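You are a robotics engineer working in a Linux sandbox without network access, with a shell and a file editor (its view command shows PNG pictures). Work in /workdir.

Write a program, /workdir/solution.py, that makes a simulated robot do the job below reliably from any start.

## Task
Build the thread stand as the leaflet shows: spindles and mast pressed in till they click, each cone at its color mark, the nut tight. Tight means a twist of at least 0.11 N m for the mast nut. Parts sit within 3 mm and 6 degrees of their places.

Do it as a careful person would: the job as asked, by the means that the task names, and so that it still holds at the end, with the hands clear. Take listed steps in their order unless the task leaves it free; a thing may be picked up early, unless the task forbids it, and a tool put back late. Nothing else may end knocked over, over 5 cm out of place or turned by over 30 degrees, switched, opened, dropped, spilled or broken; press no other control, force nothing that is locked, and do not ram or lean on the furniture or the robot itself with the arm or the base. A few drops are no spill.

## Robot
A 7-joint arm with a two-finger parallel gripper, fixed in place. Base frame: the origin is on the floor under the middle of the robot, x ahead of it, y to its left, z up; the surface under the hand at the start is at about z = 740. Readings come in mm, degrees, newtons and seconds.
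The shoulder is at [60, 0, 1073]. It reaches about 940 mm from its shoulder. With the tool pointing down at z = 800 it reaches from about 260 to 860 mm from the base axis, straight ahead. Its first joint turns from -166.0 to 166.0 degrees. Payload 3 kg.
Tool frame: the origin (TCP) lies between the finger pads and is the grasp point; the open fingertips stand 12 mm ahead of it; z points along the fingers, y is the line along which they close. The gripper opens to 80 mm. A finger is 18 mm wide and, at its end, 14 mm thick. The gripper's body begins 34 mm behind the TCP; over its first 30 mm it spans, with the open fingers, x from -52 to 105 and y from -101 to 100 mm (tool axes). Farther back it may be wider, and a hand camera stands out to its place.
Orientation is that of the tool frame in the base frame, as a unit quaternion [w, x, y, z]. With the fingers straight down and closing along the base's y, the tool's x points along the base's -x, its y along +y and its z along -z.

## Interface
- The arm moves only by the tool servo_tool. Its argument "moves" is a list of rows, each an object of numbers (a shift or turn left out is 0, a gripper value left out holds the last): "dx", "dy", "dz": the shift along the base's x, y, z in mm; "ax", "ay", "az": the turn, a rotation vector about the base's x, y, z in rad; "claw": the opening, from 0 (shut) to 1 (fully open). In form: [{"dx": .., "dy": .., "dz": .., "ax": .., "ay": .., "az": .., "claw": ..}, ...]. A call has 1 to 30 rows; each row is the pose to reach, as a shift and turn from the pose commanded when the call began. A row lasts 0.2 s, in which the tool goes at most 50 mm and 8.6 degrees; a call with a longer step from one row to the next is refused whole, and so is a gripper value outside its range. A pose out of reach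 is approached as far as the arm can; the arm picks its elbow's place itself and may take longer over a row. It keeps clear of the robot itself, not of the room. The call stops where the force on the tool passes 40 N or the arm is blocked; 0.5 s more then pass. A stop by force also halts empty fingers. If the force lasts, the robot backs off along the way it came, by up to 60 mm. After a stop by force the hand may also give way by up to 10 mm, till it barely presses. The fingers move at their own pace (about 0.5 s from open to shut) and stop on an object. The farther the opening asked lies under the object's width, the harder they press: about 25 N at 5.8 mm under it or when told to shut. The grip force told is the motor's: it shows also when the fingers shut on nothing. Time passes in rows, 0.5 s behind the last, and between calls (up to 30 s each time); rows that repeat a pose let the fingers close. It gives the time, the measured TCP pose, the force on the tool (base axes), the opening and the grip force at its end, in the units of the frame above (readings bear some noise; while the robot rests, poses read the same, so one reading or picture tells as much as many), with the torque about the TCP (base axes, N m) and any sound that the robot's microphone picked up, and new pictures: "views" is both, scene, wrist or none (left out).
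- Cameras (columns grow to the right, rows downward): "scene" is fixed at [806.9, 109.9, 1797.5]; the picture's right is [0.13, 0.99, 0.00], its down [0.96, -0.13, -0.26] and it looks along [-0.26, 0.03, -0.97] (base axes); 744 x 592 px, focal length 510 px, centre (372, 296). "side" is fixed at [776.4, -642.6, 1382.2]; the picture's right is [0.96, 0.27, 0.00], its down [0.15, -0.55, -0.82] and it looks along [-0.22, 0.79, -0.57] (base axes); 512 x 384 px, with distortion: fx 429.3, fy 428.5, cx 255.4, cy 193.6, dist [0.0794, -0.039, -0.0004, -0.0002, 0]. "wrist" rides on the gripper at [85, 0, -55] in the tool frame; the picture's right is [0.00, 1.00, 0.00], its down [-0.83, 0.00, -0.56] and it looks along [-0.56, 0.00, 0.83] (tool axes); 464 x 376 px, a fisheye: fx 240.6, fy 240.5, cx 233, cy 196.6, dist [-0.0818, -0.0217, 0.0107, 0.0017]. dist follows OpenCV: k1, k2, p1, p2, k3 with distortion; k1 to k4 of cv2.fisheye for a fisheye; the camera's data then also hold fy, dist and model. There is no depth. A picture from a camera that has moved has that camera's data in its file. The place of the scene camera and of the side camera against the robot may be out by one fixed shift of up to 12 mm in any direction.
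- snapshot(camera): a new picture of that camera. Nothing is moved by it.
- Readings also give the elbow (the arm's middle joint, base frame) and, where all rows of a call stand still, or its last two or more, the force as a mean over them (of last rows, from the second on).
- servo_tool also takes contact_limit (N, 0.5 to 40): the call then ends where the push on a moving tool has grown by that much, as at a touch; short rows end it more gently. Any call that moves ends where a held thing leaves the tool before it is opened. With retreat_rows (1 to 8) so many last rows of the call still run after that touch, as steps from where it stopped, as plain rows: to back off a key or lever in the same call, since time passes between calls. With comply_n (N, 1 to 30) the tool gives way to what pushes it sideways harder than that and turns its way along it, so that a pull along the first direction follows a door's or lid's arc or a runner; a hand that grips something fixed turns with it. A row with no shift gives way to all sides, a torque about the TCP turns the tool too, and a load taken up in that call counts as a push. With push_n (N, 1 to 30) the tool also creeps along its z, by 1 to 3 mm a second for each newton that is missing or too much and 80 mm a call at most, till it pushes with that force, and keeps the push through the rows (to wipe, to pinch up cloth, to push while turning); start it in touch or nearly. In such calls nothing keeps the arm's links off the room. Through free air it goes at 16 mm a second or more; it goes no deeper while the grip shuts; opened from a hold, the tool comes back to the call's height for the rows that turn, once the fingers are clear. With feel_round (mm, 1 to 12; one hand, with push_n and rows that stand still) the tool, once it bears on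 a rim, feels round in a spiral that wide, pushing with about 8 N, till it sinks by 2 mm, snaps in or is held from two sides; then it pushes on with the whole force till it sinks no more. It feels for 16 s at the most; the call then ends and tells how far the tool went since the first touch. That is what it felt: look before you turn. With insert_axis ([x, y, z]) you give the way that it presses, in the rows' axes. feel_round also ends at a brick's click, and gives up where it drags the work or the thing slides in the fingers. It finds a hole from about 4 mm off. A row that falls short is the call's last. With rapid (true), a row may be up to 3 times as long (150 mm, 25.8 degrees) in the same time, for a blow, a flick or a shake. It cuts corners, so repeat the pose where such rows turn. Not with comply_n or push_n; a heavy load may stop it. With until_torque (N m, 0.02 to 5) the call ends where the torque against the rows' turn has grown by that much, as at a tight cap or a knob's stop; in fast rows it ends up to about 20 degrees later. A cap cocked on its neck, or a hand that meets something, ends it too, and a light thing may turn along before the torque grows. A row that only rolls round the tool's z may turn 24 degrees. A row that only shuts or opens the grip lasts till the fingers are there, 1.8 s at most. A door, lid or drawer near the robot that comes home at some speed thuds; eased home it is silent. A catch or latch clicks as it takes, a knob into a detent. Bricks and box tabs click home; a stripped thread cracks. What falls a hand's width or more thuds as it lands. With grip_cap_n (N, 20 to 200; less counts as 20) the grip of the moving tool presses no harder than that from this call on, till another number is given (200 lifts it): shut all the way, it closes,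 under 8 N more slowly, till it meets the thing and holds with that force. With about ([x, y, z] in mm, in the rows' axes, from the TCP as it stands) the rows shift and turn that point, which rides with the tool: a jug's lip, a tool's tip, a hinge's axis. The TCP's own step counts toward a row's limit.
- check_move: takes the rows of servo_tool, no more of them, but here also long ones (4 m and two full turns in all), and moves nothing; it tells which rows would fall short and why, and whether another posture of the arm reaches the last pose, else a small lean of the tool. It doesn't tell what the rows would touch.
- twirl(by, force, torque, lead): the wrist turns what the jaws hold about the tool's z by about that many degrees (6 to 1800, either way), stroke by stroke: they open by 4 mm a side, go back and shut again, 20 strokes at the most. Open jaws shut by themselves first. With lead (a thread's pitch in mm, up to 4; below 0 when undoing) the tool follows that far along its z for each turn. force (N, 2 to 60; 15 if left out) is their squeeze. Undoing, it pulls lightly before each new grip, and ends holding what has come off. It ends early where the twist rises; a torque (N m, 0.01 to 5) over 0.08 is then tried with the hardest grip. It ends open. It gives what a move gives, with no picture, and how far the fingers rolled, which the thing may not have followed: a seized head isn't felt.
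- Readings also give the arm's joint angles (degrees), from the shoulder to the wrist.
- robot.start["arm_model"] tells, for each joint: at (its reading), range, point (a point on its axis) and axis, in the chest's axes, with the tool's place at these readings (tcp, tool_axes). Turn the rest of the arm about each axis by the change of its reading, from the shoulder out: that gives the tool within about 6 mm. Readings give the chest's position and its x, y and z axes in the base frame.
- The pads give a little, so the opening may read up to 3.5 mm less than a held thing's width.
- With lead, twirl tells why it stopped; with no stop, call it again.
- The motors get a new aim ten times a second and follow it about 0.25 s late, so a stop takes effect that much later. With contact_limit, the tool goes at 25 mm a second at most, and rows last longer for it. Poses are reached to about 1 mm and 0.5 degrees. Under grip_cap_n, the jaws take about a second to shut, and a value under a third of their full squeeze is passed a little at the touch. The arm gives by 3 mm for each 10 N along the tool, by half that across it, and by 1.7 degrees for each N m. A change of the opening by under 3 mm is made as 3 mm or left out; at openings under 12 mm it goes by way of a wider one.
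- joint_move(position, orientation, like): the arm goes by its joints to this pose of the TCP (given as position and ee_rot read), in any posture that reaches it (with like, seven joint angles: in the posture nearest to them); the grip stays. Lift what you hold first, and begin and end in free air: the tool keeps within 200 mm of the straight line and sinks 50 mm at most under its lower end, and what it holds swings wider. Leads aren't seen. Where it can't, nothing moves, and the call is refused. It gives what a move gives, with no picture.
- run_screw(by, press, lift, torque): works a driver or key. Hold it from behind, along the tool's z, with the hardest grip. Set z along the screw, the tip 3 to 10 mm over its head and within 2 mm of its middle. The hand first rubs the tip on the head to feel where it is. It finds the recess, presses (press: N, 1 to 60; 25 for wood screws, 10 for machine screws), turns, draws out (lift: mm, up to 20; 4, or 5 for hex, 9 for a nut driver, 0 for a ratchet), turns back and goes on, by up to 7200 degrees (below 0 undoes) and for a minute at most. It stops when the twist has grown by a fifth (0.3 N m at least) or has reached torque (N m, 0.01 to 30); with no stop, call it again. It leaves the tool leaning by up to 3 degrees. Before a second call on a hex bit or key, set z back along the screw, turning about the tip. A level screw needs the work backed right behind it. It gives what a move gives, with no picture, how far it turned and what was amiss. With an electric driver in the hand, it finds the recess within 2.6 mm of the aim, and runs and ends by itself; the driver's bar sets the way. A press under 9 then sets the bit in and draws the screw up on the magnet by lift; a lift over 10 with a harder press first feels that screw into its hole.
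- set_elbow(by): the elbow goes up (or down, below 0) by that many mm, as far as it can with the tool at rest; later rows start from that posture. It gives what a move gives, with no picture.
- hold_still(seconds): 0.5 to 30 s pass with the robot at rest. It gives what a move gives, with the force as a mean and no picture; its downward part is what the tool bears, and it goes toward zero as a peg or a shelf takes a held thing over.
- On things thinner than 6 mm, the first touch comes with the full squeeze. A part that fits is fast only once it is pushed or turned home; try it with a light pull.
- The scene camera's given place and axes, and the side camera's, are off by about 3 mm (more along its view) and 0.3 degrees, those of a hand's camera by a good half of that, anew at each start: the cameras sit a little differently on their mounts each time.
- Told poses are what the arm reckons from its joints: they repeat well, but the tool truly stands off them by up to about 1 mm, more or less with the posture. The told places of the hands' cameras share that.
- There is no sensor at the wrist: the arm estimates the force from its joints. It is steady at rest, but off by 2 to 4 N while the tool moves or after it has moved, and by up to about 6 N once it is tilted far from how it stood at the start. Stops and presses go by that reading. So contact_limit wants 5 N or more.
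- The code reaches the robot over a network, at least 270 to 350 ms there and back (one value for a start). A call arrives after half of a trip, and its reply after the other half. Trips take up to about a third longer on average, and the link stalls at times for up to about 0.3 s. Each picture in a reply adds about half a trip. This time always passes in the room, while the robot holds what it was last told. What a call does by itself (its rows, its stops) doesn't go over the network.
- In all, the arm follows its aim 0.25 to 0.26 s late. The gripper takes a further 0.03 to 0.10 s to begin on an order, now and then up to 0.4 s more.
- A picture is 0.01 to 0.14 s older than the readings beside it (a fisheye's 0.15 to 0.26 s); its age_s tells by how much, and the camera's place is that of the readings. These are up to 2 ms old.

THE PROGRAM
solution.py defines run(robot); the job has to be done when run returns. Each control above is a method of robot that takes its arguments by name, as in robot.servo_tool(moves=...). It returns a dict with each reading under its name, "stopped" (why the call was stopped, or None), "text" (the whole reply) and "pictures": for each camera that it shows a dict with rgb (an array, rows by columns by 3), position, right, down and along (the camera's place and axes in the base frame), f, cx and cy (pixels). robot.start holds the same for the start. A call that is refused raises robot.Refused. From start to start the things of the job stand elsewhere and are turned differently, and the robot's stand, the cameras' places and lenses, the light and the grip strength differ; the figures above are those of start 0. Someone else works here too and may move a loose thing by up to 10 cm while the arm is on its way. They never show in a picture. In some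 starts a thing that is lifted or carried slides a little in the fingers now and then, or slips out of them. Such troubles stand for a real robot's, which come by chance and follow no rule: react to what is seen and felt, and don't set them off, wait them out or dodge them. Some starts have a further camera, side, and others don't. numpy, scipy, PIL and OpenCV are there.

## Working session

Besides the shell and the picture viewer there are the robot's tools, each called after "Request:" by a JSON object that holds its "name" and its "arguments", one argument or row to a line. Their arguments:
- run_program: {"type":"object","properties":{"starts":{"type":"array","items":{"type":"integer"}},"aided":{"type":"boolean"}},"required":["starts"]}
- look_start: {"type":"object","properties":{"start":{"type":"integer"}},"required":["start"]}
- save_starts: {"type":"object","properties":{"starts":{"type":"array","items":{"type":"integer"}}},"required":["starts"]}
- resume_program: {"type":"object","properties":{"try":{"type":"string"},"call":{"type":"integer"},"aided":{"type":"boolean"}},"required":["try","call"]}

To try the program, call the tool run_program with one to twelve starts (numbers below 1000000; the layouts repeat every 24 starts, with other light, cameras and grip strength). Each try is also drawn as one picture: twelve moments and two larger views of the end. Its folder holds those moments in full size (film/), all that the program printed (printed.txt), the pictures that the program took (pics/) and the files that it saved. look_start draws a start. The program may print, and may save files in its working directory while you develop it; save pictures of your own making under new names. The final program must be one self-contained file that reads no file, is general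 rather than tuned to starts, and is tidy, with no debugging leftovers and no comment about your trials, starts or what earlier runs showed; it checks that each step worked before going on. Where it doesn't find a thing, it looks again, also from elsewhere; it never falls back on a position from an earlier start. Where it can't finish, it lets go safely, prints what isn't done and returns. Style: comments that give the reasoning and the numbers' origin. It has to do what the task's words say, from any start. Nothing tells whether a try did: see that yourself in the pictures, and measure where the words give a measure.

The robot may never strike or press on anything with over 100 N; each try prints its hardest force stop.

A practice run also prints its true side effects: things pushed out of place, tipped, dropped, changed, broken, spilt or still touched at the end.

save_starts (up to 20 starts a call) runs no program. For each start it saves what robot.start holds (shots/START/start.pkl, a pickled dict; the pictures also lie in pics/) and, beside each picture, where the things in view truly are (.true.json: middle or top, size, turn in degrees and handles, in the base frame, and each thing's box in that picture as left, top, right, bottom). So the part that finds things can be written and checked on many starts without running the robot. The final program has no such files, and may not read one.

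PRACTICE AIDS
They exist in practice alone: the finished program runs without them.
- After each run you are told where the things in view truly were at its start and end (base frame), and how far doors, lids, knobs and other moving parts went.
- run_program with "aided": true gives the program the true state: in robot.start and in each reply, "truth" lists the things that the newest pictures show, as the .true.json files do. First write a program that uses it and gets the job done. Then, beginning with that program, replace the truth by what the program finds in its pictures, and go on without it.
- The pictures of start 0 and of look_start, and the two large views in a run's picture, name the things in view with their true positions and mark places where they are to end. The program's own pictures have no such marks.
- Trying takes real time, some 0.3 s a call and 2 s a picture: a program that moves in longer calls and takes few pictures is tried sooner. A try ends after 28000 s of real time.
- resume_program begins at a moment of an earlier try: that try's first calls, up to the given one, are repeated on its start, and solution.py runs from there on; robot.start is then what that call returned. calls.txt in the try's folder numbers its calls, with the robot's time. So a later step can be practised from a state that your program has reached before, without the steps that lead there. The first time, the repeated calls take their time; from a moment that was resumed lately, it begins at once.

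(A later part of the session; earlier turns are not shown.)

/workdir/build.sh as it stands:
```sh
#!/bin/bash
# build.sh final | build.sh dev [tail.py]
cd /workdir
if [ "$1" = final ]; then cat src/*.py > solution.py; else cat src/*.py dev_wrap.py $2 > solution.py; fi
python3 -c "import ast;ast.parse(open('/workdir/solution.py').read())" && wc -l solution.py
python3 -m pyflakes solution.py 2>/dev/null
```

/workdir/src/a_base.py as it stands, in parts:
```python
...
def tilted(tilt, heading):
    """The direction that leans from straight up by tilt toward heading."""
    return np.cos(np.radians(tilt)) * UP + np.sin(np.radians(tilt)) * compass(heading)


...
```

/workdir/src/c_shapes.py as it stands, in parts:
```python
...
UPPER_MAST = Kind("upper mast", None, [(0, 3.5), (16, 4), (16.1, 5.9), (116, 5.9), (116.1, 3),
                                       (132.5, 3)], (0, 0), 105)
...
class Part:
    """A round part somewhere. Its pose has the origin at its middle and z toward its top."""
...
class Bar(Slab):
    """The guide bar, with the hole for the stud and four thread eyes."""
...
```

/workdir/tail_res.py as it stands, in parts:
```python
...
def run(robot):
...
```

```bash
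cd /workdir; cat src/i_job.py src/z_run.py; cat dev_wrap.py; cat tail_inj.py
```

```text
# ---------------------------------------------------------------------------- the job

def seats_for(colours):
    """The parts' seats in the leaflet's order."""
    spindles = [Part.standing(SPINDLE, hole - HOLE_DEPTH * UP) for hole in SPINDLE_HOLES]
    lower = Part.standing(LOWER_MAST, MAST_HOLE - HOLE_DEPTH * UP)
    upper = Part.standing(UPPER_MAST, lower.point(LOWER_MAST.height - HOLE_DEPTH))
    shoulder = upper.point(116)

    def on_spindles(kinds, height):
        return [Seat(Part.standing(kind, hole + height * UP), spindle)
                for kind, hole, spindle in zip(kinds, SPINDLE_HOLES, spindles)]

    return [*map(Seat, spindles[::-1]),     # the far hole first: none is carried over another
            *on_spindles([PAD] * 4, 0),
            *on_spindles([HOLDER] * 4, PAD.height + 1),
            Seat(lower),
            *on_spindles([CONES[colour] for colour in colours], PAD.height + 1),
            Seat(upper, lower),
            Seat(Bar(shoulder + BAR.height / 2 * UP), upper),
            Seat(Part.standing(NUT, shoulder + BAR.height * UP), upper)]


def askew(seen, seat):
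    """By how much the bar is turned from its seat; its ends are alike."""
    return wrap(2 * bearing(seen.pose.axes[:, 0] @ seat.part.pose.axes)) / 2


def is_home(seen, seat):
    """Down within the 3 mm that the task allows and the bar square within half of its 6 degrees.

    A picture may be out by another 0.6 mm.
    """
    return (seen.middle[2] - seat.part.middle[2] < 3.6
            and (seat.kind is not BAR or abs(askew(seen, seat)) < 3))


class Job:
    """The leaflet's steps."""

    TRIES = 14      # for one part; freeing a fallen one and standing it up takes up to six

    def __init__(self, robot):
        self.robot = robot
        self.arm = Arm(robot)
        self.space = Space(self.arm)
        self.eyes = Eyes(self.space)
        self.hands = Hands(self.space, self.eyes)
        self.seats = []
        self.lost = None        # a part that has gone missing, at its last known place
        self.has_lain = False   # whether the part in work was picked up lying
        self.on_nut = None      # the hand's pose when it last let go of the nut

    @property
    def left(self):
        """The seats that are still empty."""
        return [seat for seat in self.seats if seat.part not in self.space.built]

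    def seat_of(self, kind):
        return next(seat for seat in self.seats if seat.kind is kind)

    def run(self):
        try:
            self.prepare()
            self.build()
            print("The thread stand is built.")
        except Exception as trouble:        # whatever it is, the hand still has to let go safely
            print(f"Stopped: {trouble}.")
            names = [seat.kind.name for seat in self.left] if self.seats else ["all parts"]
            if names:
                print(f"Not fitted: {', '.join(names)}.")
        self.withdraw()

    def prepare(self):
        self.eyes.find_kit(self.robot.start["pictures"]["scene"])
        self.seats = seats_for(self.eyes.read_marks())
        self.space.stand = [seat.part for seat in self.seats]
        self.eyes.take_stock()
        # The hand fits between the leaflet and the base only while the base is bare, so the
        # bar is picked up early and waits on the table.
        self.attempt(self.seat_of(BAR), self.park)

    def build(self):
        """Fills the seats, then looks the stand over and mends what has come undone meanwhile."""
        for _ in range(3):
            for seat in self.left:
                self.attempt(seat, self.fit)
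                self.space.built.append(seat.part)
            self.square_bar()
            self.check_spindles()
            if not self.left:
                return
        raise Failed("parts keep coming off the stand")

    def check_spindles(self):
        """Empties the seats on the spindles that have lost their parts, and looks for those."""
        for cone in map(self.seat_of, CONES.values()):
            # What is under a part that is in its place can't have come off.
            for seat in [seat for seat in self.seats[::-1] if seat.onto is cone.onto]:
                if self.eyes.at_seat(seat) is not None:
                    break
                print(f"{seat.kind.name}: it has come off its spindle")
                self.space.built.remove(seat.part)
        for seat in self.left[::-1]:
            self.eyes.search(seat.kind, seat.part)
        self.hands.placeable.cache_clear()      # there is less room now than the first time

    def attempt(self, seat, action):
        """Takes a part for the seat and runs the action with it, till that succeeds."""
        space, self.has_lain, failures = self.space, False, 0
        for count in range(self.TRIES):
            try:
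                if self.lost is not None and self.find_lost(seat):
                    return
                # A hold gets two tries, but one on foam, which gives way in the fingers, only one.
                spent = failures >= (1 if seat.kind is PAD else 2)
                if space.load is not None and (spent or space.load.kind is not seat.kind):
                    failures = 0
                    self.hands.set_down(well_held=not spent)
                if space.load is None:
                    failures = 0
                    self.fetch(seat, first=count == 0)
                if space.load is not None and action(seat):
                    return
            except Hopeless:
                raise
            except Failed as trouble:
                print(f"{seat.kind.name}: {trouble}")
                failures += 1
                self.recover(trouble)
        raise Hopeless(f"the {seat.kind.name} could not be fitted")

    def find_lost(self, seat):
        """Looks for the lost part. True if it has slid down its rod into the seat by itself."""
        lost, seen = self.lost, None
        if (lost.kind is seat.kind and not seat.kind.rod and seat.onto in self.space.built
                and length((lost.middle - seat.part.middle)[:2]) < 60):
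            seen = self.eyes.at_seat(seat, from_here=False)
        if seen is None:
            self.eyes.search(lost.kind, lost)       # if it isn't found now, then when it is needed
        elif seat.kind is NUT or not is_home(seen, seat):
            self.space.loose.append(seen)
        self.lost = None
        return seen is not None and seen not in self.space.loose

    def fetch(self, seat, first):
        """Takes a part for the seat, or makes room for that.

        At the first try it is the easiest one. Later it is the one that was last set down or
        found again, as that may lie in the way.
        """
        def effort(part):
            options = self.space.ranked(self.hands.grasps(part, seat), part.kind.width + 12, part)
            return next(options, [99])[0]

        if not (any(part.kind is seat.kind for part in self.space.loose)
                or self.eyes.search(seat.kind)):
            raise Hopeless(f"no {seat.kind.name} is to be seen")
        parts = [part for part in self.space.loose if part.kind is seat.kind]
        part = min(parts, key=effort) if first else parts[-1]
        self.has_lain |= part.tilt > 35
        try:
            self.hands.take(part, seat)
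        except Blocked as blocked:
            self.hands.make_room(blocked.part)

    def recover(self, trouble):
        """Gets the hand clear after a step that failed."""
        arm, space = self.arm, self.space
        if isinstance(trouble, Lost):
            self.lost = trouble.part
        if isinstance(trouble, Slipped) and space.load and not self.hands.clamp(space.load.kind):
            self.lost, space.load = space.load.moved(arm.pose), None
            arm.grip(self.hands.width + 20)
        arm.follow(line(arm.aim, arm.pose.shifted(40 * UP), 10))

    def park(self, _):
        self.hands.set_down()
        return True

    def fit(self, seat):
        """Puts the held part in its seat. False if it had to be set down for a better hold."""
        brought = self.hands.bring(seat)
        if brought is None:
            self.hands.set_down()
            return False
        goal, short = brought
        if seat.kind.rod:
            self.press_in(seat, goal)
        elif seat.kind is NUT:
            self.screw_on(seat, goal)
        else:
            self.slip_on(seat, goal.shifted(short * UP))
        return True

    def press_in(self, seat, goal):
        """Presses a spindle or mast into its hole till it clicks."""
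        arm, space = self.arm, self.space
        clicked = self.hands.into_hole(goal)
        # The catch takes up to 25 N, for which the arm gives by 8 mm.
        for limit in (28, 34):
            if not clicked:
                arm.feel(arm.aim.shifted(-(max(arm.above(goal), 0) + 11) * UP), limit, 3)
                clicked = arm.clicked
        if not clicked and self.has_lain and seat.kind is not LOWER_MAST and arm.above(goal) < 3:
            # Its ends look much alike, but only the foot takes the catch.
            space.load = flipped(space.load)
            raise Failed("it went all the way in without a click, so it is upside down")
        self.hands.let_go()
        if not clicked:     # a new hold, straight from above, presses better
            raise Lost("it did not click", seat.part)

    def slip_on(self, seat, goal):
        """Threads a pad, holder, cone or the bar on its rod and sees that it is down."""
        arm = self.arm
        # The rod has to widen the hole of a pinched pad, which would only tip if it felt round.
        down = arm.lower(goal, 9 if seat.kind is PAD else 6, 4, 5)
        if not down and seat.kind is not PAD:
            arm.feel_round(8)
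            down = arm.lower(arm.aim.at_height(goal.origin[2]), 9, 5)
        if not down:
            raise Failed("it did not go on")
        self.hands.let_go()
        seen = self.eyes.at_seat(seat)
        if seen is None:
            raise Lost("it is not on its rod", seat.part)
        if not is_home(seen, seat):
            self.space.loose.append(seen)
            raise Failed("it does not sit right")

    def screw_on(self, seat, goal):
        """Sets the nut on the stud, whose thread begins 2.5 mm down, and tightens it."""
        if not self.arm.lower(goal, 6, seat.entry - 1.5, 3):
            self.arm.feel_round(6)
        self.tighten(seat)

    def tighten(self, seat):
        """Turns the nut between the fingers till it holds the torque, and sees that it is down."""
        for again in range(3):
            if again:       # its thread may have taken, so it is not lifted off
                self.return_to_nut()
            tight, self.on_nut = self.run_down(seat), self.arm.aim
            self.hands.let_go()
            seen = self.eyes.at_seat(seat)
            if seen is None:
                raise Lost("the nut is not on the stud", seat.part)
            if tight and is_home(seen, seat):
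                return
        raise Hopeless("the nut does not get tight")

    def run_down(self, seat):
        """Turns the nut, which takes six turns of 1 mm pitch. True once it holds the torque."""
        arm, start, lowest = self.arm, self.arm.aim, seat.part.point(NUT.grip)[2]
        for turns in range(0, 10, 2):
            if turns:       # twirl drifts by a millimetre, and the bar is just under the fingertips
                plumb = Pose(start.origin, hand_down(heading_and_lean(arm.aim.axes)[0]))
                arm.go(plumb.at_height(max(start.origin[2] - turns, lowest)))
            # A stroke is half a turn. If the last joint hasn't that much left, twirl may swing
            # the elbow instead and lose its height, so the open hand is wound back first.
            back = arm.angles[6] - (np.degrees(arm.joints.high[6]) - 225)
            if back > 35:
                arm.grip(NUT.width + 12)
                arm.circle(arm.aim.origin, back, Arm.FAST)
            # 0.15 N m leaves a margin over the 0.11 asked for.
            reply = arm.note(self.robot.twirl(by=720, force=15, torque=0.15, lead=1.0))
            arm.aim = arm.pose
            if "rose to the torque" in reply["text"]:
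                return True
        return False

    def return_to_nut(self):
        self.hands.width = NUT.width
        self.space.travel(self.on_nut.shifted(30 * UP), NUT.width + 12)
        self.arm.feel(self.on_nut, 6)

    def square_bar(self):
        """Sees that the bar is square to the base; if not, eases the nut and turns it back."""
        arm, bar, nut = self.arm, self.seat_of(BAR), self.seat_of(NUT)
        for tries_left in (2, 1, 0):
            seen = self.eyes.at_seat(bar)
            if seen is not None and is_home(seen, bar):
                return
            if seen is None or not tries_left:
                raise Failed("the guide bar is not square to the base")
            print(f"guide bar: it has turned by {askew(seen, bar):.0f} degrees")
            self.return_to_nut()
            self.hands.clamp(NUT)
            arm.circle(arm.aim.origin, 70)
            self.hands.let_go()
            seen = self.eyes.at_seat(bar) or seen       # the nut may have taken it along
            self.hands.swing_bar(bar.part, askew(seen, bar))
            self.return_to_nut()
            self.tighten(nut)

    def withdraw(self):
        """Sets down what is still held and takes the hand up and away from the stand."""
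        arm, space = self.arm, self.space
        if space.load is not None:
            with suppress(Failed):
                self.hands.set_down()
        try:
            if space.load is not None:      # no spot was found: onto whatever is under it
                arm.feel(arm.aim.at_height(TABLE), 6)
                self.hands.let_go()
            if not (arm.wound_up and space.unwind()):
                space.travel(space.resting_pose())
        except Failed as trouble:
            print(f"The hand could not withdraw: {trouble}.")


def run(robot):
    Job(robot).run()


# ============================================================ development wrapper (not in the final file)
import pickle as _pk, time as _tm, traceback as _tb
np.set_printoptions(precision=1, suppress=True, linewidth=200)
_R = None
def _log(*a):
    _R.txt.write(f'[{_R.n} t{_R.t:.0f}] ' + ' '.join(str(x) for x in a) + '\n'); _R.txt.flush()
class _Rec:
    def __init__(s, robot):
        global _R; _R = s
        s._r = robot; s.start = robot.start; s.Refused = robot.Refused; s.n = 0; s.t0 = _tm.time(); s.t = 0
        s.f = open('log.pkl', 'wb'); s.txt = open('log.txt', 'w'); s.truth = robot.start.get('truth', [])
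        s.save('start', {}, robot.start)
    def save(s, name, kw, r):
        r = dict(r)
        if r.get('pictures'):
            r['pictures'] = {k: dict(v, rgb=cv2.imencode('.jpg', v['rgb'][..., ::-1], [cv2.IMWRITE_JPEG_QUALITY, 97])[1]) for k, v in r['pictures'].items()}
        _pk.dump((name, kw, r), s.f); s.f.flush()
    def __getattr__(s, name):
        def call(**kw):
            if hasattr(s, 'job'): _pk.dump(('state', _state(s.job), {}), s.f)
            try:
                r = getattr(s._r, name)(**kw)
            except s._r.Refused as e:
                s.save(name, kw, dict(refused=str(e))); _log('REFUSED', name, e); raise
            s.n += 1; s.t = r.get('time', s.t); s.truth = r.get('truth', s.truth)
            s.save(name, kw, r)
            extra = [l[:110] for l in r['text'].splitlines() if l.startswith(('heard', 'stopped', 'the tool went', 'fingers rolled')) or 'out of reach' in l]
            opts = {k: v for k, v in kw.items() if k not in ('moves', 'camera', 'insert_axis')}
            if name != 'check_move' and (extra or opts):
                _log('   ', name, opts, 'z', round(r['position'][2], 1), 'F', np.array(r['force']), 'op', r['opening'], [e.split(';')[0].replace('the force on the tool changed by as much as was asked', 'touch') for e in extra])
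            return r
        return call
def _d(p):
    return None if p is None else f'{p.kind.name} {p.middle} T{p.tilt:.1f}/{bearing(p.axis):.0f}' + (f' yaw {bearing(p.pose.axes[:,0]):.1f}' if p.kind is BAR else '')
def _plain(p): return (p.kind.name, p.pose.origin, p.pose.axes)
def _state(j):
    a, sp = j.arm, j.space
    return dict(n=_R.n, kit=(a.kit.origin, a.kit.axes), mount=a.mount, white=a.white, aim=(a.aim.origin, a.aim.axes), things=[_plain(t) for t in sp.loose], width=j.hands.width,
                load=sp.load and _plain(sp.load), nleft=len(j.left or ()), lost=j.lost and _plain(j.lost), squash=sp.load and sp.load.squash, has_lain=j.has_lain)
def _true(arm, p):
    key = {'foam pad': 'foam pad', 'cone holder': 'cone holder', 'spindle': 'spindle', 'guide bar': 'guide bar'}.get(p.kind.name, p.kind.name.replace(' cone', ' thread'))
    c = [(arm.kit.into(np.array(t['centre'], float)) - p.middle, t['tilt']) for t in _R.truth if key in t['name']]
    c = [x for x in c if length(x[0]) < 25]
    return 'true-est %s T%s' % min(c, key=lambda x: length(x[0])) if c else ''
def _tag(name, eyes, part):
    a = eyes.arm
    _pk.dump(('tag', dict(name=name, n=_R.n, kit=(a.kit.origin, a.kit.axes), mount=a.mount, white=a.white, tool=(a.pose.origin, a.pose.axes), opening=a.opening,
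                          part=part and _plain(part), things=[_plain(t) for t in eyes.space.loose + eyes.space.built]), {}), _R.f)
def _wrap(cls, name, after):
    old = getattr(cls, name)
    def new(self, *a, **k):
        pre = self.space.load if hasattr(self, 'space') else None
        try: r = old(self, *a, **k)
        except Failed as e:
            _log(name, 'FAILED', type(e).__name__, e, *[_d(x) for x in a if isinstance(x, Part)]); raise
        after(self, r, pre, *a); return r
    setattr(cls, name, new)
_look = Arm.look
def _look2(self, camera='wrist'):
    v = _look(self, camera); _R.view = v
    if hasattr(_R, 'job') and camera == 'wrist':
        sp = _R.job.space; _tag('look', _R.job.eyes, sp.load and sp.load.moved(self.pose))
    return v
Arm.look = _look2
def _sc(self, p): return round(float(likeness([_R.view], p, self.space.covers(p))[0]), 2)
_wrap(Eyes, 'find_kit', lambda s, r, pre, *a: _log('kit', s.arm.kit.origin, round(bearing(s.arm.kit.axes[:, 0]), 1), s.arm.mount.round(2).tolist(), 'shoulder', s.arm.shoulder))
_wrap(Eyes, 'read_marks', lambda s, r, pre: _log('marks', r))
_wrap(Eyes, 'find_rods', lambda s, r, pre: _log('rods', [_d(p) for p in s.space.loose]))
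_wrap(Eyes, 'new_parts', lambda s, r, pre, v, a, k, c=1, m=(): _log('noted', k.name, [_d(p).replace(k.name, '') + ' ' + _true(s.arm, p) * (c == 1) for p in r]))
_wrap(Eyes, 'look_at', lambda s, r, pre, p, h: _log('look_at', _d(r[0]), 'L', _sc(s, r[0]), 'was', p.middle - r[0].middle, _true(s.arm, r[0])))
_wrap(Eyes, 'look_again', lambda s, r, pre, p, v: _log('look_again', _d(r), 'L', _sc(s, r), 'was', p.middle - r.middle, _true(s.arm, r)))
def _cl(s, r, pre):
    n = s.space.load; h = n.moved(s.arm.pose)
    _log('check_load', n.kind.name, 'L', _sc(s, pre.moved(s.arm.pose)), '->', _sc(s, h), 'shift', n.point(n.kind.grip) - pre.point(n.kind.grip), 'foot', n.point(0) - pre.point(0), 'turn', turn_between(pre.pose.axes, n.pose.axes), _true(s.arm, h))
_wrap(Eyes, 'check_load', _cl)
_dragged = dragged
def dragged(views, slab, covers):
    m = _dragged(views, slab, covers)
    if m is not None: _log('DRAGGED', slab.kind.name, m.out(slab.middle) - slab.middle, round(bearing(m.axes[:, 0]), 1))
    return m
_wrap(Space, 'unwind', lambda s, r, pre: _log('UNWIND', r, s.arm.angles))
_wrap(Eyes, 'at_seat', lambda s, r, pre, t: _log('at_seat', t.kind.name, r and round((r.middle - t.part.middle)[2], 1), 'L', _sc(s, t.part), _true(s.arm, t.part)))
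def _hl(p): h, l = heading_and_lean(p.axes); return f'head {h:.0f} lean {length(l):.0f}'
_wrap(Hands, 'take', lambda s, r, pre, p, seat: _log('TOOK', p.kind.name, _hl(s.arm.pose), 'slant', round(slant_of(s.space.load, np.eye(3))), 'op', s.arm.opening, s.arm.squeeze, 'load', s.space.load.point(p.kind.grip)))
_wrap(Hands, 'bring', lambda s, r, pre, t, *a: _log('brought', t.kind.name, r and (_hl(r[0]), 'goal z', round(r[0].origin[2], 1), 'short', r[1], 'off', (s.arm.pose.origin - r[0].origin)[:2])))
_wrap(Hands, 'make_room', lambda s, r, pre, p: _log('MADE ROOM'))
_wrap(Hands, 'set_down', lambda s, r, pre: _log('SET DOWN', _d(s.space.loose[-1]), _hl(s.arm.pose)))
_wrap(Eyes, 'search', lambda s, r, *a: _log('SEARCH', r and _d(s.space.loose[-1])))
_wrap(Job, 'fit', lambda s, r, pre, t, *a: _log('BUILT' if r else 'not built', t.kind.name, '\n'))
def run(robot):
    robot = _Rec(robot); robot.job = job = Job(robot)
    try: job.run()
    except Exception:
        _log(_tb.format_exc()); print(_tb.format_exc()[-700:])
    print('calls', robot.n, 'time', round(robot.t), 'real', round(_tm.time() - robot.t0))

# ---- practice only: lets a carried part fall at a random row
import random as _rnd
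_follow = Arm.follow
_INJ = dict(todo=0)
def _follow2(self, path, opening=None, **options):
    sp = _R.job.space
    if _INJ['todo'] and sp.load is not None and len(path) >= 9 and not options and opening is None and length((path[-1].origin - self.aim.origin)[:2]) > 40:
        _INJ['todo'] -= 1
        k = _INJ['rnd'].randint(1, min(len(path), 30) - 3); part = path[:k + 2]; rows = self.rows(part)
        rows[k]['claw'] = min(1.0, (_R.job.hands.width + 7) / 80)
        self.note(self.robot.servo_tool(moves=rows)); self.aim = part[-1]
        h = sp.load.moved(path[k - 1]); _log('DROP', h.kind.name, 'row', k, 'of', len(path), 'foot', h.point(0), 'way', path[k].origin - path[k - 1].origin)
        return 'the held thing left the tool'
    return _follow(self, path, opening, **options)
Arm.follow = _follow2
def _plan(job, plan):
    sp = job.space; seats = list(job.left); job.TRIES = 7
    for i, drops in plan:
        seat = seats[i]
        if seat.onto is not None and seat.onto not in sp.built: continue
        _INJ['todo'] = drops; t = _R.t; job.lost = None
        try:
            job.attempt(seat, job.fit); sp.built.append(seat.part); res = 'ok'
        except (Failed, job.robot.Refused) as e:
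            res = 'FAIL'; _log('GAVE UP', e)
            if sp.load is not None:
                try: job.hands.set_down()
                except Failed: job.hands.let_go()
            bad = [p for p in sp.loose if p.kind is seat.kind and p.tilt > 35]
            sp.loose = [p for p in sp.loose if p not in bad]; sp.built += bad
        if drops or res != 'ok': _OUT.append(f'{seat.kind.name.split()[-1]}{i}:{res}/{_R.t - t:.0f}')
_OUT = []
def run(robot):
    robot = _Rec(robot); robot.job = job = Job(robot)
    import builtins; pr = builtins.print; globals()['print'] = _log
    seed = int(abs(robot.start['position'][0]) * 10 + robot.start['pictures']['scene']['rgb'].sum()) % 100003
    _INJ['rnd'] = _rnd.Random(seed)
    try:
        job.prepare(); _plan(job, _PLANS[seed % len(_PLANS)]); job.withdraw()
    except Exception:
        _log(_tb.format_exc()); pr(_tb.format_exc()[-300:])
    pr(' '.join(_OUT), 'time', round(robot.t), 'real', round(_tm.time() - robot.t0))
_PLANS = [[(0, 1), (1, 1), (2, 1), (3, 1), (12, 1), (17, 1), (18, 1)],
          [(0, 0), (1, 0), (7, 1), (6, 1), (11, 1), (10, 1), (16, 1), (15, 1)]]
```

```bash
cd /workdir; python3 mkres.py 035_start157 22; sed -n 555,580p runs/027_start157/calls.txt; cat runs/027_start157/printed.txt | cut -c1-200 | head -30; grep -n "def search" -A48 src/g_eyes.py
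```

```text
555 945.5 s check_move
556 947.6 s servo_tool
557 948.0 s snapshot
558 949.0 s check_move
559 949.5 s check_move
560 950.8 s servo_tool
561 954.2 s servo_tool
562 955.7 s servo_tool
563 957.8 s servo_tool
564 958.5 s check_move
565 960.9 s servo_tool
566 962.2 s servo_tool
567 963.7 s servo_tool
568 965.4 s servo_tool
569 966.0 s check_move
570 969.6 s servo_tool
571 970.0 s snapshot
572 970.7 s check_move
573 973.8 s servo_tool
574 974.2 s snapshot
575 974.9 s check_move
576 979.0 s servo_tool
577 979.6 s snapshot
578 1004.5 s check_move
579 1008.3 s servo_tool
580 1008.8 s snapshot
foam pad: it slipped out of the fingers
red cone: it slipped out of the fingers
upper mast: it slipped out of the fingers
upper mast: the hand can't get at it
upper mast: the hand can't get at it
Stopped: no upper mast is to be seen.
Not fitted: upper mast, guide bar, nut.
159:    def search(self, kind, lost=None):
160-        """Looks for one more part of a kind to add to the loose ones. False if there is none."""
161-        for views, area in self.sweeps(lost):
162-            self.follow_board(views)
163-            mistaken = []
164-            while views and len(mistaken) < 4:
165-                found = self.new_parts(views, area, kind, 1, mistaken)
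166-                if not found:
167-                    break
168-                if self.is_real(found[0]):
169-                    self.review(views, area)
170-                    return True
171-                mistaken += found
172-        return False
173-
174-    def follow_board(self, views):
175-        """Moves the kit's frame along with the board if that has been dragged."""
176-        space = self.space
177-        motion = dragged(views, Board(Board.PLACE), space.covers())
178-        if motion is not None:
179-            self.arm.set_frame(self.arm.kit @ motion)
180-            off_board = [part for part in space.loose if not inside(BOARD_AREA, part.middle)]
181-            hands = [block for view in views for block in view.hand]
182-            for thing in [space.leaflet, *off_board, *views, *hands]:
183-                thing.pose = motion.inverse() @ thing.pose
184-            space.move_stand(Base(Base.PLACE).pose @ space.base.pose.inverse())
185-
186-    def follow_base(self, view, part):
187-        """Moves the seats along with the base, which feeling for a hole can drag.
188-
189-        The part is the one in work, which hides some of it.
190-        """
191-        motion = dragged([view], self.space.base, [*self.space.covers(), part])
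192-        if motion is not None:
193-            self.space.move_stand(motion)
194-
195-    def is_real(self, part):
196-        """Takes a close look at what seems to be a part, and keeps it if it is one."""
197-        self.space.loose.append(part)
198-        try:
199-            part, views = self.look_at(part, 90)
200-            if is_double(part, views, self.space.covers(part)):
201-                self.forget(part)
202-        except (Lost, NoView):
203-            self.space.loose = [other for other in self.space.loose if other is not part]
204-            return False
205-        if part.kind.rod and part.tilt > 35:
206-            self.renew(part, right_way_round(views, part, self.space.covers(part)))
207-        return True
```

```bash
cd /workdir; cat > tail_x.py <<'E'

def after(job):
    sp = job.space
    job.arm.aim = job.arm.pose
    sp.built = list(sp.stand[:17]); sp.load = None
    sp.loose = [Bar([-475, -190, 744], 90)]
    job.lost = Part(UPPER_MAST, [-50, 10, 760], tilted(80, 0))
    job.prepare = lambda: None
    job.run()
E
./build.sh dev "tail_res.py tail_x.py"; grep -n "leaflet" src/*.py | head -20
```

```text
2884 solution.py
src/a_base.py:1:"""Builds the thread stand of the leaflet.
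src/a_base.py:3:Order of work (the leaflet's): spindles, foam pads, cone holders, lower mast, cones, upper
src/a_base.py:8:leaflet, z up with the table at TABLE. The kit's dimensions were measured in close views of
src/b_view.py:180:        # The leaflet faces whoever works here, so the robot is in front of the board.
src/c_shapes.py:255:    """What isn't handled: (the floors, the leaflet, what is fixed to the board).
src/c_shapes.py:261:    # The leaflet leans back by 32 degrees from the board's rear edge.
src/c_shapes.py:262:    leaflet = Block((-213, 213, 0, 60, -10, 302), Pose([0, 34, BOARD], turn(-32 * EX)))
src/c_shapes.py:264:    return floors, leaflet, [Block((*RACK_AREA, 700, RACK)), *rests]
src/f_space.py:47:        self.floors, self.leaflet, on_board = fixtures()
src/f_space.py:48:        self.fixed = [self.leaflet, *on_board]
src/f_space.py:251:    gap between the base and the leaflet, where the hand could hardly get at it.
src/g_eyes.py:182:            for thing in [space.leaflet, *off_board, *views, *hands]:
src/i_job.py:6:    """The parts' seats in the leaflet's order."""
src/i_job.py:41:    """The leaflet's steps."""
src/i_job.py:81:        # The hand fits between the leaflet and the base only while the base is bare, so the
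```

Request:
{"name": "resume_program", "arguments": {
  "try": "027_start157",
  "call": 568
}}

```text
start 157: the program ran to its end; ended at 1782 s after 341 calls; force stops 0; side effects: none; picture: runs/036_start157/film.png
truly, at the start (base frame, mm): foam pad middle [503.0, 590.0, 750.0], turned -2.0 degrees; cone holder middle [414.0, 143.0, 754.0], turned 142.0 degrees; yellow thread cone middle [829.0, -110.0, 802.0], turned -19.0 degrees; foam pad middle [458.0, 443.0, 753.0], turned -45.0 degrees; cone holder middle [292.0, 331.0, 768.0], turned 170.0 degrees; green thread cone middle [836.0, 107.0, 802.0], turned -45.0 degrees; foam pad middle [426.0, 239.0, 753.0], turned 49.0 degrees; cone holder middle [630.0, -6.0, 768.0], turned 96.0 degrees; red thread cone middle [762.0, 33.0, 802.0], turned -45.0 degrees; foam pad middle [363.0, 380.0, 753.0], turned 60.0 degrees; cone holder middle [613.0, 69.0, 768.0], turned -45.0 degrees; blue thread cone middle [950.0, 28.0, 802.0], turned 170.0 degrees; thread guide bar middle [709.0, 313.0, 765.0], turned -45.0 degrees; spindle middle [429.0, 578.0, 794.0], turned -45.0 degrees; spindle middle [458.0, 549.0, 794.0], turned -45.0 degrees; spindle middle [486.0, 521.0, 794.0], turned -45.0 degrees
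truly, at the end (base frame, mm): foam pad middle [687.0, 151.0, 775.0], turned -42.0 degrees; cone holder middle [688.0, 152.0, 799.0], turned -24.0 degrees; yellow thread cone middle [526.0, 306.0, 833.0], turned 24.0 degrees; foam pad middle [633.0, 203.0, 775.0], turned -89.0 degrees; cone holder middle [525.0, 306.0, 799.0], turned 125.0 degrees; green thread cone middle [578.0, 255.0, 833.0], turned -13.0 degrees; foam pad middle [524.0, 306.0, 775.0], turned 91.0 degrees; cone holder middle [578.0, 255.0, 799.0], turned 113.0 degrees; red thread cone middle [633.0, 204.0, 833.0], turned -3.0 degrees; foam pad middle [579.0, 254.0, 775.0], turned 78.0 degrees; cone holder middle [633.0, 203.0, 799.0], turned -23.0 degrees; blue thread cone middle [688.0, 152.0, 833.0], turned -98.0 degrees; thread guide bar middle [240.0, 514.0, 744.0], turned 45.0 degrees; spindle middle [688.0, 152.0, 800.0], turned -86.0 degrees; spindle middle [524.0, 306.0, 800.0], turned -60.0 degrees; black mast tube middle [638.0, 262.0, 813.0], turned -59.0 degrees
upper mast: the hand can't get at it
upper mast: the hand can't get at it
upper mast: it went all the way in without a click, so it is upside down
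upper mast: it went all the way in without a click, so it is upside down
upper mast: it slipped out of the fingers
upper mast: it slipped out of the fingers
upper mast: it slipped out of the fingers
upper mast: the arm fell short of its pose
upper mast: the arm fell short of its pose
upper mast: the arm fell short of its pose
upper mast: the arm fell short of its pose
Stopped: the upper mast could not be fitted.
Not fitted: upper mast, guide bar, nut.
calls 363 time 1781 real 939
```

```bash
cd /workdir; cut -c1-230 runs/036_start157/log.txt | head -150
```

```text
[31 t979] noted upper mast [' [-241.9  -31.1  766.5] T94.9/-179 ']
[37 t1006] look_at FAILED Lost it isn't where it was last seen upper mast [-241.9  -31.1  766.5] T94.9/-179
[37 t1006] noted upper mast [' [121.5 -57.9 768.1] T99.5/-1 ']
[43 t1030] look_at FAILED Lost it isn't where it was last seen upper mast [121.5 -57.9 768.1] T99.5/-1
[43 t1030] noted upper mast [' [-33.7  14.4 758.2] T92.8/-23 ']
[49 t1058] look_at upper mast [-33.6  13.5 758.9] T93.5/-22 L 0.44 was [-0.1  0.9 -0.7] 
[49 t1058] SEARCH upper mast [-33.7  13.5 759. ] T93.6/-22
[49 t1058] take FAILED Blocked the hand can't get at it upper mast [-33.7  13.5 759. ] T93.6/-22
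[49 t1058] make_room FAILED Lost the hand can't get at it upper mast [-33.7  13.5 759. ] T93.6/-22
[59 t1105] noted upper mast [' [-31.7  14.6 744.9] T79.2/-24 ']
[65 t1130] look_at upper mast [-30.5  13.8 742. ] T77.2/-24 L 0.57 was [-1.2  0.7  2.8] 
[65 t1130] SEARCH upper mast [-30.5  13.8 741.9] T77.2/-24
[65 t1130] take FAILED Blocked the hand can't get at it upper mast [-30.5  13.8 741.9] T77.2/-24
[65 t1130] make_room FAILED Lost the hand can't get at it upper mast [-30.5  13.8 741.9] T77.2/-24
[75 t1152] noted upper mast [' [-223.5  -31.1  768.9] T79.1/1 ']
[81 t1176] look_at FAILED Lost it isn't where it was last seen upper mast [-223.5  -31.1  768.9] T79.1/1
[81 t1176] noted upper mast [' [-34.7  12.8 754.5] T91.1/158 ']
[87 t1199] look_at upper mast [-34.5  12.7 755.1] T90.7/159 L 0.45 was [-0.1  0.1 -0.6] 
[87 t1199] SEARCH upper mast [-34.2  12.5 755.3] T90.3/-21
[94 t1217] look_at upper mast [-34.5  12.1 755.2] T90.2/-21 L 0.51 was [0.4 0.4 0.1] 
[97 t1230] look_again upper mast [-34.6  12.3 755.1] T90.2/-21 L 0.31 was [ 0.  -0.2  0. ] 
[100 t1241] look_again upper mast [-34.5  12.4 755.2] T90.0/-21 L 0.45 was [-0.1 -0.1 -0.1] 
[103 t1252]     servo_tool {'contact_limit': 7} z 765.6 F [-0.7 -0.5  1.4] op 37.0 []
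[104 t1254]     servo_tool {'contact_limit': 5} z 764.0 F [-0.5  0.1  2.1] op 37.1 ['stopped in row 6: touch']
[108 t1261] check_load upper mast L 0.43 -> 0.55 shift [-3.3  0.3 -1. ] foot [ -3.1   0.6 -13.6] turn [-0.4 -6.9 -0.2] 
[108 t1261] TOOK upper mast head 124 lean 6 slant -95 op 11.0 36.8 load [-14.7   0.3   9.5]
[111 t1268] check_load upper mast L 0.53 -> 0.53 shift [-0.  0.  0.] foot [-0.  0.  0.] turn [ 0. -0. -0.] 
[112 t1270] brought upper mast ('head 148 lean 95', 'goal z', np.float64(973.9), 'short', 0, 'off', array([-0.5,  0.3]))
[113 t1273]     servo_tool {'contact_limit': 7} z 971.7 F [ 1.1 -0.5 -0.2] op 11.0 []
[114 t1275]     servo_tool {'contact_limit': 28} z 960.7 F [1.9 0.2 0.2] op 11.0 []
[115 t1277]     servo_tool {'contact_limit': 34} z 950.3 F [ 0.2 -1.1 -1.2] op 11.0 []
[115 t1277] fit FAILED Failed it went all the way in without a click, so it is upside down
[116 t1278] brought upper mast None
[116 t1278] brought upper mast None
[116 t1278] brought upper mast None
[116 t1278] brought upper mast None
[116 t1278] brought upper mast None
[116 t1278] brought upper mast None
[116 t1278] brought upper mast None
[120 t1291]     servo_tool {'contact_limit': 5} z 765.2 F [-1.4 -0.6  1.3] op 11.0 []
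[122 t1294] SET DOWN upper mast [-229.6 -239.4  754.9] T90.0/0 head -0 lean 5
[122 t1294] not built upper mast 

[130 t1308] look_at upper mast [-228.5 -240.5  754.9] T90.0/-1 L 0.5 was [-1.1  1.1 -0. ] 
[134 t1314] look_again upper mast [-228.5 -240.5  754.9] T90.0/-1 L 0.53 was [ 0.  0. -0.] 
[138 t1319]     servo_tool {'contact_limit': 7} z 764.0 F [ 0.1 -0.4  1.1] op 30.0 []
[139 t1321]     servo_tool {'contact_limit': 5} z 762.0 F [-0.3 -0.6  1.1] op 30.0 ['stopped in row 5: touch']
[143 t1328] check_load upper mast L 0.38 -> 0.51 shift [-1.9  0.1  0.2] foot [-1.9  0.5 -0.5] turn [-0.1 -0.4 -0.2] 
[143 t1328] TOOK upper mast head 179 lean 5 slant -85 op 10.9 37.0 load [-1.2  0.1  8.6]
[146 t1334] check_load upper mast L 0.5 -> 0.5 shift [0. 0. 0.] foot [0. 0. 0.] turn [ 0.  0. -0.] 
[147 t1336] brought upper mast ('head 164 lean 85', 'goal z', np.float64(961.9), 'short', 0, 'off', array([-0. ,  0.1]))
[148 t1339]     servo_tool {'contact_limit': 7} z 960.8 F [ 0.8 -1.4  1.2] op 10.9 []
[149 t1341]     servo_tool {'contact_limit': 28} z 957.7 F [-1.3 -1.7 20.2] op 10.8 []
[150 t1343]     servo_tool {'contact_limit': 34} z 947.4 F [-3.1 -2.5 19.7] op 10.8 []
[150 t1343] fit FAILED Failed it went all the way in without a click, so it is upside down
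[151 t1345] brought upper mast None
[151 t1345] brought upper mast None
[151 t1345] brought upper mast None
[151 t1345] brought upper mast None
[151 t1345] brought upper mast None
[151 t1345] brought upper mast None
[151 t1345] brought upper mast None
[155 t1357]     servo_tool {'contact_limit': 5} z 769.5 F [ 0.  -1.   1.1] op 10.7 []
[157 t1361] SET DOWN upper mast [-290.  -119.5  754.9] T90.0/0 head 0 lean 0
[157 t1361] not built upper mast 

[165 t1374] look_at upper mast [-305.5 -119.2  754.9] T90.0/0 L 0.5 was [15.6 -0.3 -0. ] 
[169 t1380] look_again upper mast [-305.6 -119.3  754.9] T90.0/0 L 0.63 was [ 0.   0.1 -0. ] 
[173 t1386]     servo_tool {'contact_limit': 7} z 763.0 F [ 0.2 -1.7  1.9] op 29.8 []
[174 t1387]     servo_tool {'contact_limit': 5} z 761.6 F [-0.4 -1.6  2. ] op 29.8 ['stopped in row 5: touch']
[178 t1394] check_load upper mast L 0.51 -> 0.51 shift [-0.  0.  0.] foot [-0.  0.  0.] turn [-0. -0. -0.] 
[178 t1394] TOOK upper mast head -180 lean 0 slant -90 op 10.8 36.6 load [-0.1 -0.   7.7]
[180 t1398]     servo_tool {} z 898.3 F [ 0.1 -0.2  0.5] op 0.0 ['stopped in row 9: the held thing left the tool']
[180 t1398] bring FAILED Slipped it slipped out of the fingers
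[180 t1398] fit FAILED Slipped it slipped out of the fingers
[192 t1417] noted upper mast []
[216 t1463] noted upper mast [' [-180.   -82.6  770.5] T76.0/7 ']
[222 t1496] look_at upper mast [-179.9  -83.6  770.4] T76.2/8 L 0.51 was [-0.1  1.   0.1] 
[222 t1496] SEARCH upper mast [-179.9  -83.6  770.4] T76.2/8
[229 t1513] look_at upper mast [-179.9  -83.4  770.4] T76.2/8 L 0.53 was [ 0.  -0.2 -0. ] 
[232 t1520] look_again upper mast [-180.1  -83.7  770.8] T75.8/8 L 0.5 was [ 0.2  0.3 -0.4] 
[236 t1526]     servo_tool {'contact_limit': 7} z 790.4 F [ 0.6 -1.2 -0.8] op 21.0 []
[239 t1532] check_load upper mast L 0.47 -> 0.47 shift [0. 0. 0.] foot [-0.  0.  0.] turn [-0. -0. -0.] 
[239 t1532] TOOK upper mast head -172 lean 35 slant -110 op 10.6 37.4 load [-5.6  0.   8.7]
[239 t1532] brought upper mast None
[239 t1532] brought upper mast None
[239 t1532] brought upper mast None
[239 t1532] brought upper mast None
[239 t1532] brought upper mast None
[239 t1532] brought upper mast None
[239 t1532] brought upper mast None
[243 t1545]     servo_tool {'contact_limit': 5} z 766.3 F [-0.5 -1.7  1.5] op 10.6 ['stopped in row 8: touch']
[245 t1549] SET DOWN upper mast [-290.7  -99.8  754.9] T90.0/-180 head 0 lean 15
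[245 t1549] not built upper mast 

[254 t1567] look_at upper mast [-288.9 -100.4  754.9] T90.0/-180 L 0.54 was [-1.8  0.6  0. ] 
[258 t1574] look_again upper mast [-288.9 -100.5  754.9] T90.0/-180 L 0.67 was [-0.   0.1  0. ] 
[262 t1579]     servo_tool {'contact_limit': 7} z 763.3 F [ 0.2 -1.   2. ] op 29.5 []
[263 t1582]     servo_tool {'contact_limit': 5} z 762.4 F [ 0.  -0.2  2.1] op 29.6 ['stopped in row 6: touch']
[267 t1588] check_load upper mast L 0.68 -> 0.68 shift [-0.  0. -0.] foot [-0. -0. -0.] turn [-0.  0. -0.] 
[267 t1588] TOOK upper mast head 0 lean 5 slant -85 op 10.9 37.2 load [0.2 0.  8.3]
[269 t1593]     servo_tool {} z 870.4 F [-1.1 -1.   1.6] op 0.0 ['stopped in row 13: the held thing left the tool']
[269 t1593] bring FAILED Slipped it slipped out of the fingers
[269 t1593] fit FAILED Slipped it slipped out of the fingers
[281 t1611] noted upper mast [' [-340.5  -42.4  771.7] T101.0/162 ']
[287 t1638] look_at FAILED Lost it isn't where it was last seen upper mast [-340.5  -42.4  771.7] T101.0/162
[287 t1638] noted upper mast [' [-201.8 -217.1  754.9] T90.0/-0 ']
[294 t1665] look_at upper mast [-201.9 -217.2  754.9] T90.0/-0 L 0.55 was [ 0.1  0.1 -0. ] 
[294 t1665] SEARCH upper mast [-201.9 -217.3  754.9] T90.0/-1
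[304 t1686] look_at upper mast [-202.  -217.1  754.9] T90.0/-0 L 0.5 was [ 0.1 -0.2 -0. ] 
[308 t1693] look_again upper mast [-202.1 -217.2  754.9] T89.9/-1 L 0.51 was [ 0.1  0.1 -0. ] 
[312 t1698] look_again upper mast [-202.  -217.2  754.9] T89.9/-1 L 0.49 was [-0.1  0.1  0. ] 
[316 t1703]     servo_tool {'contact_limit': 7} z 766.5 F [ 0.1 -1.7  0.9] op 29.0 []
[317 t1705]     servo_tool {'contact_limit': 5} z 766.0 F [ 0.1 -1.7  0.9] op 29.0 ['stopped in row 4: touch']
[321 t1712] check_load upper mast L 0.57 -> 0.57 shift [0. 0. 0.] foot [-0.  0.  0.] turn [-0.  0. -0.] 
[321 t1712] TOOK upper mast head 179 lean 9 slant -95 op 10.4 36.8 load [-1.1  0.  12.6]
[324 t1718] check_load upper mast L 0.67 -> 0.67 shift [0. 0. 0.] foot [ 0. -0.  0.] turn [-0. -0. -0.] 
[325 t1720] brought upper mast ('head 172 lean 95', 'goal z', np.float64(960.0), 'short', 0, 'off', array([-0.1, -0.1]))
[326 t1722]     servo_tool {'contact_limit': 7} z 960.5 F [0.6 0.3 4. ] op 10.4 []
[327 t1724]     servo_tool {'contact_limit': 28} z 948.0 F [ 2.5 -0.7 -0.1] op 0.0 ['stopped in row 5: the held thing left the tool']
[327 t1724] fit FAILED Slipped it slipped out of the fingers
[336 t1740] search FAILED Failed the arm fell short of its pose upper mast [ -0.1 -81.3 909.3] T0.3/-14
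[344 t1751] search FAILED Failed the arm fell short of its pose upper mast [ -0.1 -81.3 909.3] T0.3/-14
[352 t1763] search FAILED Failed the arm fell short of its pose upper mast [ -0.1 -81.3 909.3] T0.3/-14
[360 t1775] search FAILED Failed the arm fell short of its pose upper mast [ -0.1 -81.3 909.3] T0.3/-14
```

View /workdir/runs/036_start157/film.png

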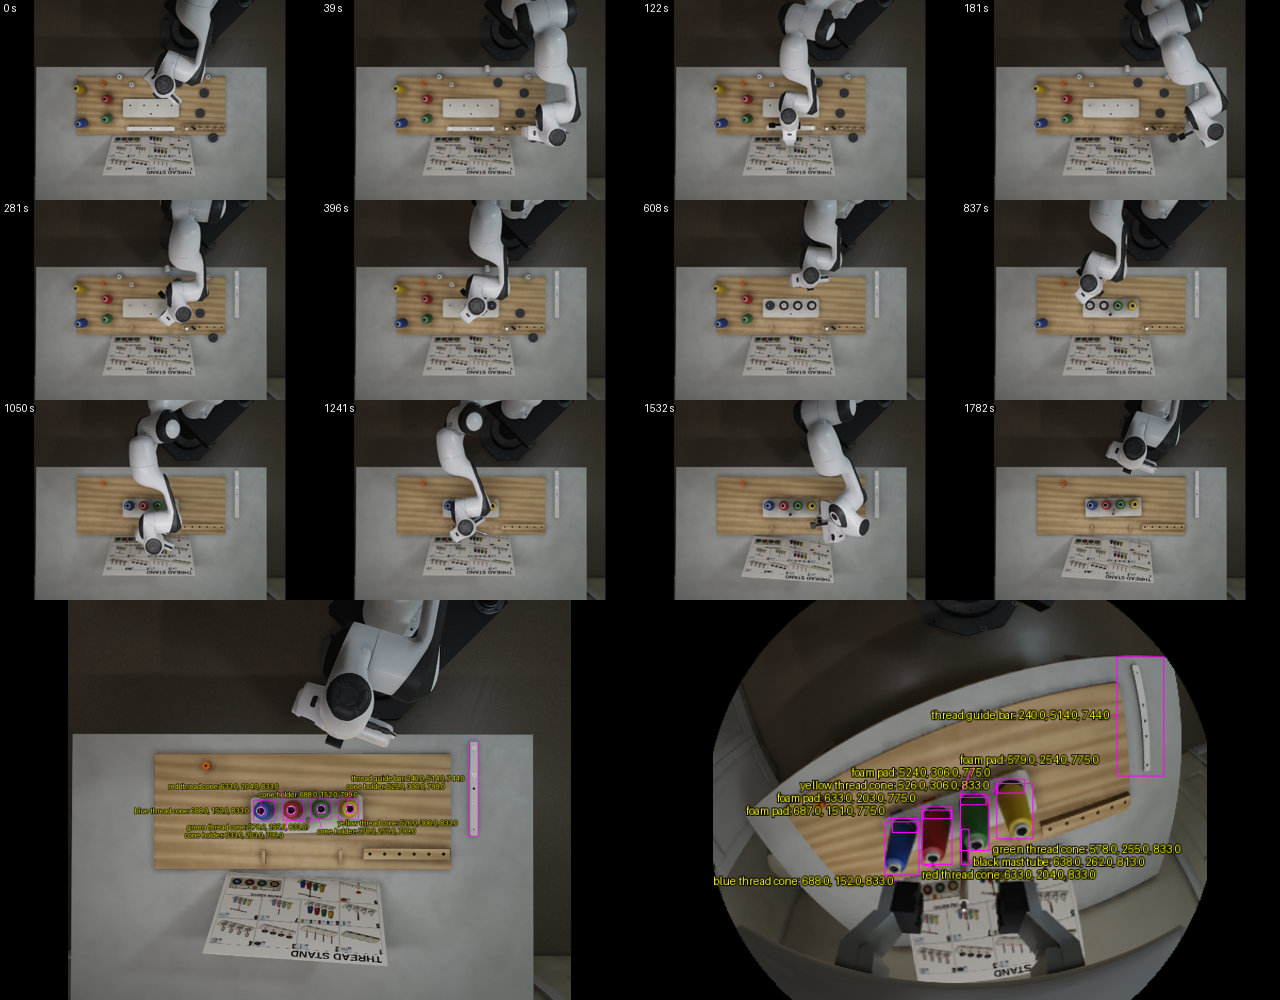

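```bash
cd /workdir; ls runs/036_start157/pics | grep png | tr '\n' ' ' | cut -c1-3000; cat mont.py; cat rd.py
```

```text
622_wrist.png 625_wrist.png 628_wrist.png 632_wrist.png 635_wrist.png 638_wrist.png 641_wrist.png 645_wrist.png 648_wrist.png 652_wrist.png 655_wrist.png 658_wrist.png 662_wrist.png 665_wrist.png 669_wrist.png 672_wrist.png 675_wrist.png 678_wrist.png 681_wrist.png 685_wrist.png 688_wrist.png 692_wrist.png 695_wrist.png 698_wrist.png 702_wrist.png 710_wrist.png 713_wrist.png 729_wrist.png 733_wrist.png 737_wrist.png 746_wrist.png 749_wrist.png 765_wrist.png 768_wrist.png 773_wrist.png 782_wrist.png 790_wrist.png 793_wrist.png 796_wrist.png 799_wrist.png 802_wrist.png 805_wrist.png 808_wrist.png 811_wrist.png 815_wrist.png 818_wrist.png 821_wrist.png 824_wrist.png 827_wrist.png 831_wrist.png 834_wrist.png 837_wrist.png 845_wrist.png 857_wrist.png 860_wrist.png 864_wrist.png 873_wrist.png 881_wrist.png 884_wrist.png 887_wrist.png 891_wrist.png 894_wrist.png 897_wrist.png 901_wrist.png 907_wrist.png 911_wrist.png 915_wrist.png 919_wrist.png 929_wrist.png 932_wrist.png 941_wrist.png 949_wrist.png 957_wrist.png 965_wrist.png 
import cv2, numpy as np, sys
def mont(ims,out,cols=2,s=2.0,gain=1.0):
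    ims=[cv2.imread(i) if isinstance(i,str) else i for i in ims]
    ims=[cv2.convertScaleAbs(cv2.resize(i,None,fx=s,fy=s,interpolation=cv2.INTER_CUBIC),alpha=gain) for i in ims]
    H=max(i.shape[0] for i in ims); W=max(i.shape[1] for i in ims)
    ims=[cv2.copyMakeBorder(i,0,H-i.shape[0],0,W-i.shape[1],cv2.BORDER_CONSTANT) for i in ims]
    while len(ims)%cols: ims.append(np.zeros_like(ims[0]))
    cv2.imwrite(out,np.vstack([np.hstack(ims[r:r+cols]) for r in range(0,len(ims),cols)]))
if __name__=='__main__':
    mont(sys.argv[5:],sys.argv[1],int(sys.argv[2]),float(sys.argv[3]),float(sys.argv[4]))
import pickle, cv2, glob, numpy as np
def read(run):
    out=[]
    f=open(glob.glob(f'/workdir/runs/{run}*/log.pkl')[0] if not run.startswith('/') else run+'/log.pkl','rb')
    while True:
        try: out.append(pickle.load(f))
        except Exception: break
    return out
def decode(r):
    r=dict(r)
    if r.get('pictures'): r['pictures']={k:dict(v,rgb=cv2.imdecode(v['rgb'],1)[...,::-1].copy()) for k,v in r['pictures'].items()}
    return r
def src(): return ''.join(open(f).read() for f in sorted(glob.glob('/workdir/src/*.py')))
```

```bash
cd /workdir/runs/036_start157/pics; python3 /workdir/mont.py /workdir/v/a.png 3 1.3 1.8 702_wrist.png 710_wrist.png 713_wrist.png 737_wrist.png 746_wrist.png 749_wrist.png 929_wrist.png 932_wrist.png 965_wrist.png
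```

```text
(no output)
```

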